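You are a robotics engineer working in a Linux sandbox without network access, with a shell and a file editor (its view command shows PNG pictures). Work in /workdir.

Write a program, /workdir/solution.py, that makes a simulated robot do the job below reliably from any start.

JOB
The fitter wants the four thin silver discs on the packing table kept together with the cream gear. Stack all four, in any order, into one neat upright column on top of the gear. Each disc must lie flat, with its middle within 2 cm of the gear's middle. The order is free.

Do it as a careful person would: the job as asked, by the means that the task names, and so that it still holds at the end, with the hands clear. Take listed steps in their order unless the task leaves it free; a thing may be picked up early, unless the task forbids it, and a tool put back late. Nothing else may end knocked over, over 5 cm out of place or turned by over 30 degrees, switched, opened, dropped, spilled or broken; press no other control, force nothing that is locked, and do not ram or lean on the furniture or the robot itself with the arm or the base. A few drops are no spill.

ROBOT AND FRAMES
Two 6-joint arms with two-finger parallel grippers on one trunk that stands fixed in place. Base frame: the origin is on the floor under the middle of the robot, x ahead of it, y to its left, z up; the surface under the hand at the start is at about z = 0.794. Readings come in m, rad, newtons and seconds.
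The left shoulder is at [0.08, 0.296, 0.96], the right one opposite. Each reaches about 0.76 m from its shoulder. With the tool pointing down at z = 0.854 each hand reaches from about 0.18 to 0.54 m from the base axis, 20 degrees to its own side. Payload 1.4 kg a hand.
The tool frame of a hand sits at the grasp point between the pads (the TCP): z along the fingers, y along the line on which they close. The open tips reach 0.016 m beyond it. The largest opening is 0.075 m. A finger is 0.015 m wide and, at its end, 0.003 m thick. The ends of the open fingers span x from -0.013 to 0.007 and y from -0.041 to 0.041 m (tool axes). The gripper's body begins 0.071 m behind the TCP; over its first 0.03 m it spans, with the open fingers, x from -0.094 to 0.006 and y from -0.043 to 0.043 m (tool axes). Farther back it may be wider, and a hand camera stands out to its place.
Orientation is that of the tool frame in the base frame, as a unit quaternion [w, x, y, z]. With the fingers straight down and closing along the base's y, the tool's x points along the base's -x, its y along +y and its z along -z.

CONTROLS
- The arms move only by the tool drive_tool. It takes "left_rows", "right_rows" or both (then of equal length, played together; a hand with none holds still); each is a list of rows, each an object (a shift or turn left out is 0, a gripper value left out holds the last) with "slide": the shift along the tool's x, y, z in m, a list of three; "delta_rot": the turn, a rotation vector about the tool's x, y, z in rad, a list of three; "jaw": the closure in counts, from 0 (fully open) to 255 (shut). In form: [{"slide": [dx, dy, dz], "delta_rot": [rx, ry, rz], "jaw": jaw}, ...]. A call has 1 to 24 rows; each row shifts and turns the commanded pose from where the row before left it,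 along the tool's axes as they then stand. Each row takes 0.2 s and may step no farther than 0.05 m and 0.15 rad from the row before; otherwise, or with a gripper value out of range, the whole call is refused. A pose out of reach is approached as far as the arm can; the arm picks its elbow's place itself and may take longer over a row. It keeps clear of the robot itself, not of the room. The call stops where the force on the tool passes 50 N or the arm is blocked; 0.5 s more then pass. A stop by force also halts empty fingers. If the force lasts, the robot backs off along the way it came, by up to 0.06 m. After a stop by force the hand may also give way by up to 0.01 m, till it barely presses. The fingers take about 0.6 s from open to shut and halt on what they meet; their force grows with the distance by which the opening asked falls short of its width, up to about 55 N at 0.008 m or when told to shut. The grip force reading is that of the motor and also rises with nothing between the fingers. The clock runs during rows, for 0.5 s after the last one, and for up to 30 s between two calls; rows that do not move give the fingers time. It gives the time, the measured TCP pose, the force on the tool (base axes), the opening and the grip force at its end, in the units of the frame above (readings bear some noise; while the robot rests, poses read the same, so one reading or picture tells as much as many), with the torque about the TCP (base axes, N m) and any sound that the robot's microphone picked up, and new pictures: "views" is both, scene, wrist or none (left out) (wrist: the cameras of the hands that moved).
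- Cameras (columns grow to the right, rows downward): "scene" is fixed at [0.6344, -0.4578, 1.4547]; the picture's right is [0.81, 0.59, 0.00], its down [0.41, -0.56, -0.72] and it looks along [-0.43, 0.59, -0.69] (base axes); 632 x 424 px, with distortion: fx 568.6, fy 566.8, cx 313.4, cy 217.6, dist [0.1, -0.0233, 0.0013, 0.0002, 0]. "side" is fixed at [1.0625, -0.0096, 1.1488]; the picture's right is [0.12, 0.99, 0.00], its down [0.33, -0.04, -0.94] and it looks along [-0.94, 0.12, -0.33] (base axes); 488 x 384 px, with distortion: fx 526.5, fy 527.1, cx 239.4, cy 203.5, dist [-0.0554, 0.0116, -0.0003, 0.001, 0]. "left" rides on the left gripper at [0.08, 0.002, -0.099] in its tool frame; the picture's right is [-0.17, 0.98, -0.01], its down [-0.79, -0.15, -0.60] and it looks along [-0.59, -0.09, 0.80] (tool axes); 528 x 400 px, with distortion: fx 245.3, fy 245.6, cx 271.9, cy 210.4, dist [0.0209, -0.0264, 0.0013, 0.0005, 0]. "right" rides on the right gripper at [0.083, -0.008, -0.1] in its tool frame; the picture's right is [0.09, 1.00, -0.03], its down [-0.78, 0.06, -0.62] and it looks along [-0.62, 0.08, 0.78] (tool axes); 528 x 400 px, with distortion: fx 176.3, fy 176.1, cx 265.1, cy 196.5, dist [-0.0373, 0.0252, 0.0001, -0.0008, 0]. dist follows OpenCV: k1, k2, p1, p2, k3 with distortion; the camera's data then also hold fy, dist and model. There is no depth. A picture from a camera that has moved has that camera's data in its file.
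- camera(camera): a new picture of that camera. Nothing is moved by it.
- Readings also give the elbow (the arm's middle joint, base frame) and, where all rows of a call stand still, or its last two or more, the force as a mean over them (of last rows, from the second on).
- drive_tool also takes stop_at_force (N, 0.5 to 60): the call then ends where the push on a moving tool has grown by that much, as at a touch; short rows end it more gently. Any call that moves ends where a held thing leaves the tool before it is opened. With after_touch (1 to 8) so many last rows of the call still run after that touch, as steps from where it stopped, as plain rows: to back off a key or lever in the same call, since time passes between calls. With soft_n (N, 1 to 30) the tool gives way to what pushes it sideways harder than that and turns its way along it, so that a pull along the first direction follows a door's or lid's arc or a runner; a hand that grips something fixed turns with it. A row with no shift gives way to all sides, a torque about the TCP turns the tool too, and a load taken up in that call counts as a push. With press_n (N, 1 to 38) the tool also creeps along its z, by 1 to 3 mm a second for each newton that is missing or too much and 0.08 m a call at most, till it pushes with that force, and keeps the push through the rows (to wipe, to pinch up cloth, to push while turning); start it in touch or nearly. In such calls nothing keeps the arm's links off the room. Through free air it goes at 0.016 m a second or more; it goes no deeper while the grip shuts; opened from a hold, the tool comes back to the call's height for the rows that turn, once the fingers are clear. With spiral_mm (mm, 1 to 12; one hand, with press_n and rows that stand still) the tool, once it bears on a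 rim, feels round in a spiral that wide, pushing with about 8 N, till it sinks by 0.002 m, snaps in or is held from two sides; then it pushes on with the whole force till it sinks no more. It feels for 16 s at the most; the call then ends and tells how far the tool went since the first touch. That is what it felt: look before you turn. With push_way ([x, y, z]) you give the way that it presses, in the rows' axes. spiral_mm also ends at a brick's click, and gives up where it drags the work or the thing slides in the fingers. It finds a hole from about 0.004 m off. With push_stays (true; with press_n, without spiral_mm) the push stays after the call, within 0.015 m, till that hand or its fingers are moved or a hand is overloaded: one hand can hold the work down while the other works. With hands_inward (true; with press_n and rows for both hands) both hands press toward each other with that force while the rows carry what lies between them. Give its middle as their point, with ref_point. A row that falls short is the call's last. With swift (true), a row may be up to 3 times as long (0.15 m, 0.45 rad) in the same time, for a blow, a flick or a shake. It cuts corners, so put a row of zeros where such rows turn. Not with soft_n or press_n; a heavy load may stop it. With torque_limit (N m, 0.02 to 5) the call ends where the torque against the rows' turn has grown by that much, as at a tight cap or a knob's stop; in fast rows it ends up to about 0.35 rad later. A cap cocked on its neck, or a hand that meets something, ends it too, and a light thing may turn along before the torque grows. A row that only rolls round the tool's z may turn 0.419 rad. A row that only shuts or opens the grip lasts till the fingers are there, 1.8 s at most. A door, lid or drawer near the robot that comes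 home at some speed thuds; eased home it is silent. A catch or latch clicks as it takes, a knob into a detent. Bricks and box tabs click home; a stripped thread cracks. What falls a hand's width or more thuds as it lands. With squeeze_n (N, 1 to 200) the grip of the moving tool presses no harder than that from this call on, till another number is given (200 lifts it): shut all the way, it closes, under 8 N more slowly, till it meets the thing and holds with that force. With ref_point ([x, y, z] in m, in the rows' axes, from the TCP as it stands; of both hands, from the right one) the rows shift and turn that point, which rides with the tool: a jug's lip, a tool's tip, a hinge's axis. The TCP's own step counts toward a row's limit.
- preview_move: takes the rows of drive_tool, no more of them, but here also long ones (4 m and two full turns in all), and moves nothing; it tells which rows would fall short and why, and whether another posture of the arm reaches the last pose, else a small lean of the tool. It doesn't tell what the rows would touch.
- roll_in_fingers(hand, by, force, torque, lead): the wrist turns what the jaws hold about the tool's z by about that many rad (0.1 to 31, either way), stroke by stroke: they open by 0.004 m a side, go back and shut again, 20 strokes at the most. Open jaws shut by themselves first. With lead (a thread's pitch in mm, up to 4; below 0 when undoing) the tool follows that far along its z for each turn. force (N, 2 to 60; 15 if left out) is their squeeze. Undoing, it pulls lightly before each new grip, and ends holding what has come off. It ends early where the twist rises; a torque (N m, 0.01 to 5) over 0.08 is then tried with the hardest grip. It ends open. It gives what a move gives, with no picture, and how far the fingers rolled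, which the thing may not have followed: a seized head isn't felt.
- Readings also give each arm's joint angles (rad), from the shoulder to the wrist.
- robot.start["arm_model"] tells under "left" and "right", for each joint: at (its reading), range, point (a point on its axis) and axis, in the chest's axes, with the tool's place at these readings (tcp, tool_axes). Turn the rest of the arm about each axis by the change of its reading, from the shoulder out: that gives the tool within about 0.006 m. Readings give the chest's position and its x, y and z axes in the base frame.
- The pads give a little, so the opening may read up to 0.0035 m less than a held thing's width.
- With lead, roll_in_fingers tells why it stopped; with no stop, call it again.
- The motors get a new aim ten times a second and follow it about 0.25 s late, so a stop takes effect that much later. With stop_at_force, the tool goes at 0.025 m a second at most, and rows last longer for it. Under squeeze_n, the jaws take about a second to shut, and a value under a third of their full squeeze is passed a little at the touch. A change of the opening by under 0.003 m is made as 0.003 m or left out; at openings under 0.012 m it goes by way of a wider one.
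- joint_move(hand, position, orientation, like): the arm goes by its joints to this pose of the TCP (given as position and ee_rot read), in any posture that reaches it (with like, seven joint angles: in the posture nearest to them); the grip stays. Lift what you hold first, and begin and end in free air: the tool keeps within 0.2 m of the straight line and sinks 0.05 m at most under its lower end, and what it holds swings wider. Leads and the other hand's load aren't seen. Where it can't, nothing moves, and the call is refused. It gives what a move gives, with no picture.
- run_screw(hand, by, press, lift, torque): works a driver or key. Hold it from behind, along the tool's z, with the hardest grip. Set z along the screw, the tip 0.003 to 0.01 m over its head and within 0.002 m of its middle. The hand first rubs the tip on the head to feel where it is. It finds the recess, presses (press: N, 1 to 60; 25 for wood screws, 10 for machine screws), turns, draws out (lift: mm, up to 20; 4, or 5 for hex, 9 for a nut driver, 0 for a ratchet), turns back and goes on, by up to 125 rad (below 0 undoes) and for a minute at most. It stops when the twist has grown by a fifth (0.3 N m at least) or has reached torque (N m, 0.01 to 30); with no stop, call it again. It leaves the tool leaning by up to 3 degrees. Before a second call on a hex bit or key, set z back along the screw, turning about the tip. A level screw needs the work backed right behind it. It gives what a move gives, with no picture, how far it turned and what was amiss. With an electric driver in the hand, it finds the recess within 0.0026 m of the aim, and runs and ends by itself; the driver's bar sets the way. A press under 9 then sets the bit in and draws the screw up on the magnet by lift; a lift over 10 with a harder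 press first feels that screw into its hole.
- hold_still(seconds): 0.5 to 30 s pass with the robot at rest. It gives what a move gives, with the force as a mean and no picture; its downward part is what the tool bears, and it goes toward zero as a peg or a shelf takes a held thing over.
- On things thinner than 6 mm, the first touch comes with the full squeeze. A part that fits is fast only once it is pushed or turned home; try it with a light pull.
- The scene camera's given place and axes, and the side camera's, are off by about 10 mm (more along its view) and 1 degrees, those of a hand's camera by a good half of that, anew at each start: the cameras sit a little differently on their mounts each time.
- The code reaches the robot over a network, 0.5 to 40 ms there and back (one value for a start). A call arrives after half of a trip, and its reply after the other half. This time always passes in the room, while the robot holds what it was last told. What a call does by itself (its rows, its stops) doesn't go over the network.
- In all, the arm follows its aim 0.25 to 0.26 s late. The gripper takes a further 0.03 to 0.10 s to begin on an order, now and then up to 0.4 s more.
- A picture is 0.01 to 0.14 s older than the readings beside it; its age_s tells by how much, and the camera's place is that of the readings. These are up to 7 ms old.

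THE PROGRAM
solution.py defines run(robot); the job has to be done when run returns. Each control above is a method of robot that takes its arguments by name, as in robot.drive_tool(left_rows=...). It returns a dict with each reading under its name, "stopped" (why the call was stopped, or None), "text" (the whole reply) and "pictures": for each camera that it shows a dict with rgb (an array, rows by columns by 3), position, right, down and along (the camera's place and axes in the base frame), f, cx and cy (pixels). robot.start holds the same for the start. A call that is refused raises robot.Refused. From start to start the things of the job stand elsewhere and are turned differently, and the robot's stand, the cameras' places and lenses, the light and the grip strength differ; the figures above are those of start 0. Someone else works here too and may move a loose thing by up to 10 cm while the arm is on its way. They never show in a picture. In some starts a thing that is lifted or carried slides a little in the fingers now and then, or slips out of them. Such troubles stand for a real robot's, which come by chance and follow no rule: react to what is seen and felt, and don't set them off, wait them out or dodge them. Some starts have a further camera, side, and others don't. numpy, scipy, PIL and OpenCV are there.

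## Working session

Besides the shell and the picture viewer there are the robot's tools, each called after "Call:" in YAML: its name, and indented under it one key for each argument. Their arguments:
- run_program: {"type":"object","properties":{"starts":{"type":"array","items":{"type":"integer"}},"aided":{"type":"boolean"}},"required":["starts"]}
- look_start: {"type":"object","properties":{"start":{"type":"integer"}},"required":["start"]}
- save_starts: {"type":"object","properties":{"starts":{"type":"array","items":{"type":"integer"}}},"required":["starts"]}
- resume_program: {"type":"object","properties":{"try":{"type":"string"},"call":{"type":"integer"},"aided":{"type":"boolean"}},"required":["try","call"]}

Start 0 reads:
t: 0.0
left_position: [0.3183, 0.2363, 0.9727]
left_ee_rot: [0.007, 0.0, 1.0, 0.0]
left_ft_force: [-0.3, -0.1, 1.3]
left_moment: [-0.02, 0.03, -0.04]
left_width: 0.075
left_grip_force: 0.1
left_joint angles: [0.209, 0.127, 0.0, 1.716, 1.283, 1.574, 0.209]
left_elbow: [0.113, 0.289, 1.2219]
right_position: [0.3186, -0.0936, 0.9719]
right_ee_rot: [-0.003, -0.001, 1.0, 0.003]
right_ft_force: [-1.3, -0.3, -0.5]
right_moment: [0.0, 0.01, 0.0]
right_width: 0.075
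right_grip_force: 0.1
right_joint angles: [0.595, 0.367, 0.0, 1.422, 1.354, 1.564, 0.593]
right_elbow: [0.1549, -0.236, 1.2061]
chest position: [0.0, 0.0, 0.9598]
chest axes: [[1.0, 0.0, 0.0], [0.0, 1.0, 0.0], [0.0, 0.0, 1.0]]
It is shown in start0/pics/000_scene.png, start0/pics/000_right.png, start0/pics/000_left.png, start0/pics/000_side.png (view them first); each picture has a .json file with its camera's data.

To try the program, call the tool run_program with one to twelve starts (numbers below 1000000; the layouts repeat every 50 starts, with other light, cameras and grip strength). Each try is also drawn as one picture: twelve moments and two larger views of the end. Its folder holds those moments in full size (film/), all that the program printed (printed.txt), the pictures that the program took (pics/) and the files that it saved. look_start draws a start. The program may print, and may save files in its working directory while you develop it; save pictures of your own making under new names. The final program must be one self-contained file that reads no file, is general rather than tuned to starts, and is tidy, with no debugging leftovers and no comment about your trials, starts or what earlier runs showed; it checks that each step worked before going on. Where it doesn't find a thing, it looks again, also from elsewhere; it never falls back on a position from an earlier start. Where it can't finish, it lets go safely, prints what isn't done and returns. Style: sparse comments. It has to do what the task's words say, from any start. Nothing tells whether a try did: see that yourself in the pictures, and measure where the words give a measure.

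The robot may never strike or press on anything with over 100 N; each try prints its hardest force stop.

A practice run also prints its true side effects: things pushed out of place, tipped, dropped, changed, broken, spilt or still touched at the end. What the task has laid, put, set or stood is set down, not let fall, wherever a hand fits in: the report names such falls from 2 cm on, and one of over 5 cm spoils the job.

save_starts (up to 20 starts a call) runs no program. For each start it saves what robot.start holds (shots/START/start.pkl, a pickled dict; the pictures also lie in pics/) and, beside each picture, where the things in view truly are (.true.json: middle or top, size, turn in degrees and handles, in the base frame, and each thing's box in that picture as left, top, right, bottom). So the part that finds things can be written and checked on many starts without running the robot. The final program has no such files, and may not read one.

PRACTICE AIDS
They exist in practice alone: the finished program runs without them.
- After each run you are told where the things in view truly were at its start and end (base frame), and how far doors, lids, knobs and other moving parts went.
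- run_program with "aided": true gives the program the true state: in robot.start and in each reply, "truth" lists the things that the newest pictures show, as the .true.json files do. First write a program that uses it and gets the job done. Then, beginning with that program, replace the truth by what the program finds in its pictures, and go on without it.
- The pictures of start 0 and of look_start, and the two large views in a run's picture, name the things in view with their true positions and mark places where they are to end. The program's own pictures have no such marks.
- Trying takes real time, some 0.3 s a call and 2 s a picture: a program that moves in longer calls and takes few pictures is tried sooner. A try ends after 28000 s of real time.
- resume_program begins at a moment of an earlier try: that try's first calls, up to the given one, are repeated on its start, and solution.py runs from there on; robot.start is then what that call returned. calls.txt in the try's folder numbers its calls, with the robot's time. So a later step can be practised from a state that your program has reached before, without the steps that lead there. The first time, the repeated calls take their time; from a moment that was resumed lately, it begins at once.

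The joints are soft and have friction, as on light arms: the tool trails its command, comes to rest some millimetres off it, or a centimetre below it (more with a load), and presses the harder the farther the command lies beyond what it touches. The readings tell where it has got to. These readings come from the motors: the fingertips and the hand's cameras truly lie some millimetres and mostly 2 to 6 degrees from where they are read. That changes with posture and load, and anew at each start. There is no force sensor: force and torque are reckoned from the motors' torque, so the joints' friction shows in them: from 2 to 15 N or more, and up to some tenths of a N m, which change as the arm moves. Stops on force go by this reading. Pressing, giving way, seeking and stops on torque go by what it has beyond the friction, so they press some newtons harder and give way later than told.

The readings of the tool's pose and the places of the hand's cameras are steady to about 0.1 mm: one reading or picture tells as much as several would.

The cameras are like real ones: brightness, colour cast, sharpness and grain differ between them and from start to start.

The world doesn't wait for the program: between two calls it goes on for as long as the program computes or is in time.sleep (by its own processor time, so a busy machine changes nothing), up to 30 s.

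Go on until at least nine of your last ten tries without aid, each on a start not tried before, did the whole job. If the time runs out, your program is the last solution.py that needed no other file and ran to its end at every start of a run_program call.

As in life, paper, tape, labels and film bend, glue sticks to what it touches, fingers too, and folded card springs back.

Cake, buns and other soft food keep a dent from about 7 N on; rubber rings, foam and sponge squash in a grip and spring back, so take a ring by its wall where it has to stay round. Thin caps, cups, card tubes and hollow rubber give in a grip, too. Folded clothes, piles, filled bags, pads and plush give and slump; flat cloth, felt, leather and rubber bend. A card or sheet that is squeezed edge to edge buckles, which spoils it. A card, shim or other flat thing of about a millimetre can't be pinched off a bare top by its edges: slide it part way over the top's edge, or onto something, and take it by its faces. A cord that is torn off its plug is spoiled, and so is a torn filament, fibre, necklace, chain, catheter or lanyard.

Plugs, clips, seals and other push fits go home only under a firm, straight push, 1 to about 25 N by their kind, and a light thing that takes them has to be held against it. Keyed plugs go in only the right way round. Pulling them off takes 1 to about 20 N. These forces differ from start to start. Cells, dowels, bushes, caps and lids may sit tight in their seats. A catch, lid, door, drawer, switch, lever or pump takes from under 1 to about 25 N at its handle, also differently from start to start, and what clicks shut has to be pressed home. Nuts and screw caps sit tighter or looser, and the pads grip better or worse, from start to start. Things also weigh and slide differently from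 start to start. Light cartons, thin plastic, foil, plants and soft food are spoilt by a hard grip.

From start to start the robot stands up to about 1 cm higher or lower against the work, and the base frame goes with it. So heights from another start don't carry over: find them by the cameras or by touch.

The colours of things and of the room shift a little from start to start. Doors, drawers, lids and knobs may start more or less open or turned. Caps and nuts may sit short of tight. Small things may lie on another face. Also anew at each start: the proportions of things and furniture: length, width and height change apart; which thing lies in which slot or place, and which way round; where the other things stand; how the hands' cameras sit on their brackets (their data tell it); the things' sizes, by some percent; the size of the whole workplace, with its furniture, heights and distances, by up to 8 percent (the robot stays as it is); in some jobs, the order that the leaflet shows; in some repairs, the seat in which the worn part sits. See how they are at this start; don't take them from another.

```bash
cd /workdir; ls -laR . | head -50; cat start0/pics/*.json; nproc; python -c "import cv2, scipy, numpy; print(cv2.__version__, scipy.__version__, numpy.__version__)"
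```

```text
.:
total 16
drwxr-xr-x  4 agent agent 4096 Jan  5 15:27 .
drwxr-xr-x 22 root  root  4096 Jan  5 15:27 ..
drwxr-xr-x  2 agent agent 4096 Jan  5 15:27 pics
drwxr-xr-x  3 agent agent 4096 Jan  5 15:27 start0

./pics:
total 8
drwxr-xr-x 2 agent agent 4096 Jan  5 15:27 .
drwxr-xr-x 4 agent agent 4096 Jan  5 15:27 ..

./start0:
total 12
drwxr-xr-x 3 agent agent 4096 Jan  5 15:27 .
drwxr-xr-x 4 agent agent 4096 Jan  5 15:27 ..
drwxr-xr-x 2 agent agent 4096 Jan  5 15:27 pics

./start0/pics:
total 1224
drwxr-xr-x 2 agent agent   4096 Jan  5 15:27 .
drwxr-xr-x 3 agent agent   4096 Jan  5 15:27 ..
-rw-r--r-- 1 agent agent    277 Jan  1  1970 000_left.json
-rw-r--r-- 1 agent agent 299473 Jan  1  1970 000_left.png
-rw-r--r-- 1 agent agent    275 Jan  1  1970 000_right.json
-rw-r--r-- 1 agent agent 305909 Jan  1  1970 000_right.png
-rw-r--r-- 1 agent agent    273 Jan  1  1970 000_scene.json
-rw-r--r-- 1 agent agent 366826 Jan  1  1970 000_scene.png
-rw-r--r-- 1 agent agent    275 Jan  1  1970 000_side.json
-rw-r--r-- 1 agent agent 246616 Jan  1  1970 000_side.png
{"position": [0.2354, 0.2379, 1.0715], "right": [0.1732, 0.9847, 0.0175], "down": [0.7783, -0.1478, 0.6104], "along": [0.6036, -0.0921, -0.7919], "f": 245.3, "cx": 271.9, "cy": 210.4, "fy": 245.6, "dist": [0.0209, -0.0264, 0.0013, 0.0005, 0], "model": "radial", "age_s": 0.048}{"position": [0.2365, -0.1026, 1.0721], "right": [-0.0941, 0.995, 0.0323], "down": [0.7835, 0.054, 0.619], "along": [0.6141, 0.0837, -0.7848], "f": 176.3, "cx": 265.1, "cy": 196.5, "fy": 176.1, "dist": [-0.0373, 0.0252, 0.0001, -0.0008, 0], "model": "radial", "age_s": 0.057}{"position": [0.6344, -0.4578, 1.4547], "right": [0.8092, 0.5875, 0.0], "down": [0.4055, -0.5586, -0.7236], "along": [-0.4251, 0.5855, -0.6903], "f": 568.6, "cx": 313.4,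 "cy": 217.6, "fy": 566.8, "dist": [0.1, -0.0233, 0.0013, 0.0002, 0], "model": "radial", "age_s": 0.081}{"position": [1.0625, -0.0096, 1.1488], "right": [0.1229, 0.9924, 0.0], "down": [0.3311, -0.041, -0.9427], "along": [-0.9356, 0.1159, -0.3336], "f": 526.5, "cx": 239.4, "cy": 203.5, "fy": 527.1, "dist": [-0.0554, 0.0116, -0.0003, 0.001, 0], "model": "radial", "age_s": 0.116}2
4.12.0 1.16.1 2.3.5
```

View /workdir/start0/pics/000_scene.png

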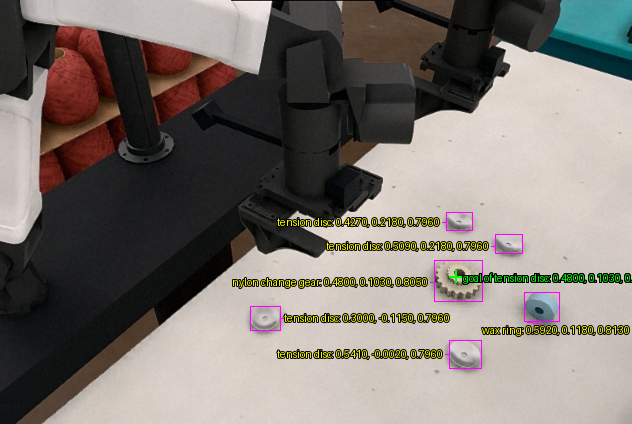

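View /workdir/start0/pics/000_right.png

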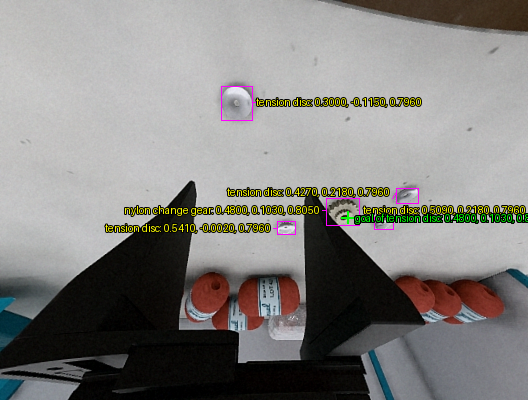

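View /workdir/start0/pics/000_left.png

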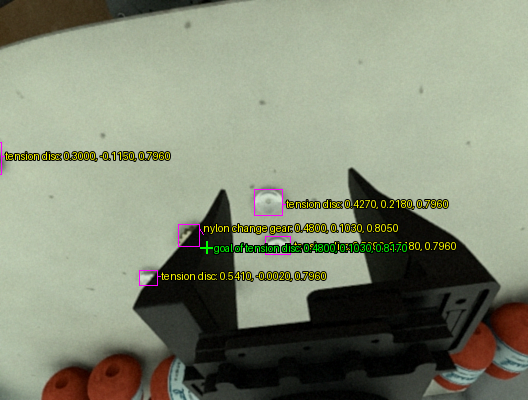

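View /workdir/start0/pics/000_side.png

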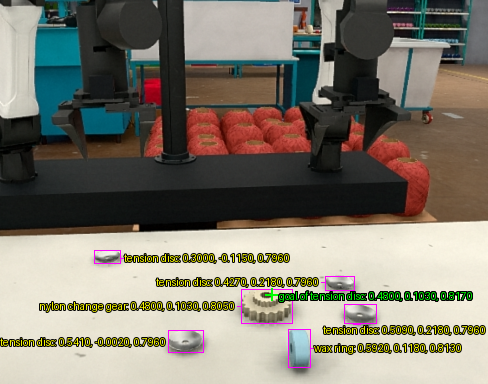

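Call:
save_starts:
  starts: [0,1,2,3,4,5,6,7,8,9,10,11,12,13,14,15,16,17,18,19]

```text
shots/0: start.pkl, pics/000_scene.true.json, pics/000_right.true.json, pics/000_left.true.json, pics/000_side.true.json
shots/1: start.pkl, pics/000_scene.true.json, pics/000_right.true.json, pics/000_left.true.json, pics/000_side.true.json
shots/2: start.pkl, pics/000_scene.true.json, pics/000_right.true.json, pics/000_left.true.json, pics/000_side.true.json
shots/3: start.pkl, pics/000_scene.true.json, pics/000_right.true.json, pics/000_left.true.json, pics/000_side.true.json
shots/4: start.pkl, pics/000_scene.true.json, pics/000_right.true.json, pics/000_left.true.json, pics/000_side.true.json
shots/5: start.pkl, pics/000_scene.true.json, pics/000_right.true.json, pics/000_left.true.json, pics/000_side.true.json
shots/6: start.pkl, pics/000_scene.true.json, pics/000_right.true.json, pics/000_left.true.json, pics/000_side.true.json
shots/7: start.pkl, pics/000_scene.true.json, pics/000_right.true.json, pics/000_left.true.json, pics/000_side.true.json
shots/8: start.pkl, pics/000_scene.true.json, pics/000_right.true.json, pics/000_left.true.json, pics/000_side.true.json
shots/9: start.pkl, pics/000_scene.true.json, pics/000_right.true.json, pics/000_left.true.json, pics/000_side.true.json
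shots/10: start.pkl, pics/000_scene.true.json, pics/000_right.true.json, pics/000_left.true.json, pics/000_side.true.json
shots/11: start.pkl, pics/000_scene.true.json, pics/000_right.true.json, pics/000_left.true.json, pics/000_side.true.json
shots/12: start.pkl, pics/000_scene.true.json, pics/000_right.true.json, pics/000_left.true.json, pics/000_side.true.json
shots/13: start.pkl, pics/000_scene.true.json, pics/000_right.true.json, pics/000_left.true.json, pics/000_side.true.json
shots/14: start.pkl, pics/000_scene.true.json, pics/000_right.true.json, pics/000_left.true.json, pics/000_side.true.json
shots/15: start.pkl, pics/000_scene.true.json, pics/000_right.true.json, pics/000_left.true.json, pics/000_side.true.json
shots/16: start.pkl, pics/000_scene.true.json, pics/000_right.true.json, pics/000_left.true.json, pics/000_side.true.json
shots/17: start.pkl, pics/000_scene.true.json, pics/000_right.true.json, pics/000_left.true.json, pics/000_side.true.json
shots/18: start.pkl, pics/000_scene.true.json, pics/000_right.true.json, pics/000_left.true.json, pics/000_side.true.json
shots/19: start.pkl, pics/000_scene.true.json, pics/000_right.true.json, pics/000_left.true.json, pics/000_side.true.json
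```

```bash
cd /workdir; ls shots/0 shots/0/pics; cat shots/0/pics/000_scene.true.json; echo; python -c "
import pickle
d=pickle.load(open('shots/0/start.pkl','rb'))
for k,v in d.items():
    if k=='pictures':
        for c,p in v.items(): print(c,{a:(b if a!='rgb' else b.shape) for a,b in p.items()})
    else: print(k,repr(v))
"
```

```text
shots/0:
pics
start.pkl

shots/0/pics:
000_left.json
000_left.png
000_left.true.json
000_right.json
000_right.png
000_right.true.json
000_scene.json
000_scene.png
000_scene.true.json
000_side.json
000_side.png
000_side.true.json
{"time_s": 0.0, "things": [{"name": "tension disc", "centre": [0.427, 0.218, 0.796], "size": [0.039, 0.039, 0.005], "yaw": 77.0, "tilt": 0, "foot_top_z": [0.794, 0.799], "box": [446, 212, 472, 230]}, {"name": "nylon change gear", "centre": [0.48, 0.103, 0.805], "size": [0.059, 0.059, 0.022], "yaw": -51.0, "tilt": 0, "foot_top_z": [0.794, 0.816], "box": [434, 260, 482, 301]}, {"name": "tension disc", "centre": [0.3, -0.115, 0.796], "size": [0.039, 0.039, 0.005], "yaw": 18.0, "tilt": 0, "foot_top_z": [0.794, 0.799], "box": [250, 306, 280, 330]}, {"name": "tension disc", "centre": [0.509, 0.218, 0.796], "size": [0.039, 0.039, 0.005], "yaw": -17.0, "tilt": 0, "foot_top_z": [0.794, 0.799], "box": [495, 234, 522, 253]}, {"name": "tension disc", "centre": [0.541, -0.002, 0.796], "size": [0.039, 0.039, 0.005], "yaw": -106.0, "tilt": 0, "foot_top_z": [0.794, 0.799], "box": [449, 340, 481, 368]}, {"name": "wax ring", "centre": [0.592, 0.118, 0.813], "size": [0.039, 0.039, 0.016], "yaw": -92.0, "tilt": 90, "foot_top_z": [0.794, 0.832], "box": [524, 292, 559, 321]}]}
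stopped None
text 't: 0.0\nleft_position: [0.3183, 0.2363, 0.9727]\nleft_ee_rot: [0.007, 0.0, 1.0, 0.0]\nleft_ft_force: [-0.3, -0.1, 1.3]\nleft_moment: [-0.02, 0.03, -0.04]\nleft_width: 0.075\nleft_grip_force: 0.1\nleft_joint angles: [0.209, 0.127, 0.0, 1.716, 1.283, 1.574, 0.209]\nleft_elbow: [0.113, 0.289, 1.2219]\nright_position: [0.3186, -0.0936, 0.9719]\nright_ee_rot: [-0.003, -0.001, 1.0, 0.003]\nright_ft_force: [-1.3, -0.3, -0.5]\nright_moment: [0.0, 0.01, 0.0]\nright_width: 0.075\nright_grip_force: 0.1\nright_joint angles: [0.595, 0.367, 0.0, 1.422, 1.354, 1.564, 0.593]\nright_elbow: [0.1549, -0.236, 1.2061]\nchest position: [0.0, 0.0, 0.9598]\nchest axes: [[1.0, 0.0, 0.0], [0.0, 1.0, 0.0], [0.0, 0.0, 1.0]]'
t 0.0
left_position [0.3183, 0.2363, 0.9727]
left_ee_rot [0.007, 0.0, 1.0, 0.0]
left_ft_force [-0.3, -0.1, 1.3]
left_moment [-0.02, 0.03, -0.04]
left_width 0.075
left_grip_force 0.1
left_joint angles [0.209, 0.127, 0.0, 1.716, 1.283, 1.574, 0.209]
left_elbow [0.113, 0.289, 1.2219]
right_position [0.3186, -0.0936, 0.9719]
right_ee_rot [-0.003, -0.001, 1.0, 0.003]
right_ft_force [-1.3, -0.3, -0.5]
right_moment [0.0, 0.01, 0.0]
right_width 0.075
right_grip_force 0.1
right_joint angles [0.595, 0.367, 0.0, 1.422, 1.354, 1.564, 0.593]
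right_elbow [0.1549, -0.236, 1.2061]
chest position [0.0, 0.0, 0.9598]
chest axes [[1.0, 0.0, 0.0], [0.0, 1.0, 0.0], [0.0, 0.0, 1.0]]
scene {'position': array([ 0.6344, -0.4578,  1.4547]), 'right': array([0.8092, 0.5875, 0.    ]), 'down': array([ 0.4055, -0.5586, -0.7236]), 'along': array([-0.4251,  0.5855, -0.6903]), 'f': 568.6, 'cx': 313.4, 'cy': 217.6, 'fy': 566.8, 'dist': array([ 0.1   , -0.0233,  0.0013,  0.0002,  0.    ]), 'model': 'radial', 'age_s': 0.081, 'rgb': (424, 632, 3)}
right {'position': array([ 0.2365, -0.1026,  1.0721]), 'right': array([-0.0941,  0.995 ,  0.0323]), 'down': array([0.7835, 0.054 , 0.619 ]), 'along': array([ 0.6141,  0.0837, -0.7848]), 'f': 176.3, 'cx': 265.1, 'cy': 196.5, 'fy': 176.1, 'dist': array([-0.0373,  0.0252,  0.0001, -0.0008,  0.    ]), 'model': 'radial', 'age_s': 0.057, 'rgb': (400, 528, 3)}
left {'position': array([0.2354, 0.2379, 1.0715]), 'right': array([0.1732, 0.9847, 0.0175]), 'down': array([ 0.7783, -0.1478,  0.6104]), 'along': array([ 0.6036, -0.0921, -0.7919]), 'f': 245.3, 'cx': 271.9, 'cy': 210.4, 'fy': 245.6, 'dist': array([ 0.0209, -0.0264,  0.0013,  0.0005,  0.    ]), 'model': 'radial', 'age_s': 0.048, 'rgb': (400, 528, 3)}
side {'position': array([ 1.0625, -0.0096,  1.1488]), 'right': array([0.1229, 0.9924, 0.    ]), 'down': array([ 0.3311, -0.041 , -0.9427]), 'along': array([-0.9356,  0.1159, -0.3336]), 'f': 526.5, 'cx': 239.4, 'cy': 203.5, 'fy': 527.1, 'dist': array([-0.0554,  0.0116, -0.0003,  0.001 ,  0.    ]), 'model': 'radial', 'age_s': 0.116, 'rgb': (384, 488, 3)}
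arm_model {'left': {'at': [0.20979, 0.12793, 0.0, 1.71601, 1.28352, 1.57429, 0.20926], 'range': [[-2.58309, 3.01942], [-1.53589, 2.05949], [0.0, 0.0], [0.03491, 3.05433], [-1.53589, 1.53589], [0.03491, 3.10669], [-2.05949, 2.05949]], 'point': [[0.06, 0.3, -0.0409], [0.0796, 0.2958, 0.0], [0.0796, 0.2958, 0.0], [0.1125, 0.2888, 0.2618], [0.3591, 0.2363, 0.2535], [0.3987, 0.2279, 0.1801], [0.3606, 0.2361, 0.1442]], 'axis': [[0.0, 0.0, -1.0], [0.2083, 0.9781, 0.0], [0.0, 0.0, 0.0], [0.2083, 0.9781, 0.0], [0.2083, 0.9781, 0.0], [0.978, -0.2082, 0.0142], [-0.0146, -0.0004, 0.9999]], 'slides': [False, False, False, False, False, False, False], 'tcp': [0.3185, 0.2362, 0.0126], 'tool_axes': [[-0.9999, 0.0005, -0.0146], [0.0005, 1.0, 0.0004], [0.0146, 0.0004, -0.9999]]}, 'right': {'at': [0.59586, 0.36722, 0.0, 1.42192, 1.35438, 1.56399, 0.59359], 'range': [[-2.58309, 3.01942], [-1.53589, 2.05949], [0.0, 0.0], [0.03491, 3.05433], [-1.53589, 1.53589], [0.03491, 3.10669], [-2.05949, 2.05949]], 'point': [[0.06, -0.3, -0.0409], [0.0765, -0.2888, 0.0], [0.0765, -0.2888, 0.0], [0.155, -0.2356, 0.2464], [0.3637, -0.0941, 0.2519], [0.3963, -0.072, 0.1778], [0.3634, -0.094, 0.1426]], 'axis': [[0.0, 0.0, 1.0], [-0.5612, 0.8277, 0.0], [0.0, 0.0, 0.0], [-0.5612, 0.8277, 0.0], [-0.5612, 0.8277, 0.0], [-0.8277, -0.5612, 0.002], [-0.0055, 0.0046, -1.0]], 'slides': [False, False, False, False, False, False, False], 'tcp': [0.3187, -0.0935, 0.0119], 'tool_axes': [[-1.0, -0.0022, 0.0055], [-0.0021, 1.0, 0.0046], [-0.0055, 0.0046, -1.0]]}}
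```

Call:
save_starts:
  starts: [20,21,22,23,24,25,26,27,28,29,30,31,32,33,34,35,36,37,38,39]

```text
shots/20: start.pkl, pics/000_scene.true.json, pics/000_right.true.json, pics/000_left.true.json, pics/000_side.true.json
shots/21: start.pkl, pics/000_scene.true.json, pics/000_right.true.json, pics/000_left.true.json, pics/000_side.true.json
shots/22: start.pkl, pics/000_scene.true.json, pics/000_right.true.json, pics/000_left.true.json, pics/000_side.true.json
shots/23: start.pkl, pics/000_scene.true.json, pics/000_right.true.json, pics/000_left.true.json, pics/000_side.true.json
shots/24: start.pkl, pics/000_scene.true.json, pics/000_right.true.json, pics/000_left.true.json, pics/000_side.true.json
shots/25: start.pkl, pics/000_scene.true.json, pics/000_right.true.json, pics/000_left.true.json, pics/000_side.true.json
shots/26: start.pkl, pics/000_scene.true.json, pics/000_right.true.json, pics/000_left.true.json, pics/000_side.true.json
shots/27: start.pkl, pics/000_scene.true.json, pics/000_right.true.json, pics/000_left.true.json, pics/000_side.true.json
shots/28: start.pkl, pics/000_scene.true.json, pics/000_right.true.json, pics/000_left.true.json, pics/000_side.true.json
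shots/29: start.pkl, pics/000_scene.true.json, pics/000_right.true.json, pics/000_left.true.json, pics/000_side.true.json
shots/30: start.pkl, pics/000_scene.true.json, pics/000_right.true.json, pics/000_left.true.json, pics/000_side.true.json
shots/31: start.pkl, pics/000_scene.true.json, pics/000_right.true.json, pics/000_left.true.json, pics/000_side.true.json
shots/32: start.pkl, pics/000_scene.true.json, pics/000_right.true.json, pics/000_left.true.json, pics/000_side.true.json
shots/33: start.pkl, pics/000_scene.true.json, pics/000_right.true.json, pics/000_left.true.json, pics/000_side.true.json
shots/34: start.pkl, pics/000_scene.true.json, pics/000_right.true.json, pics/000_left.true.json, pics/000_side.true.json
shots/35: start.pkl, pics/000_scene.true.json, pics/000_right.true.json, pics/000_left.true.json, pics/000_side.true.json
shots/36: start.pkl, pics/000_scene.true.json, pics/000_right.true.json, pics/000_left.true.json, pics/000_side.true.json
shots/37: start.pkl, pics/000_scene.true.json, pics/000_right.true.json, pics/000_left.true.json, pics/000_side.true.json
shots/38: start.pkl, pics/000_scene.true.json, pics/000_right.true.json, pics/000_left.true.json, pics/000_side.true.json
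shots/39: start.pkl, pics/000_scene.true.json, pics/000_right.true.json, pics/000_left.true.json, pics/000_side.true.json
```

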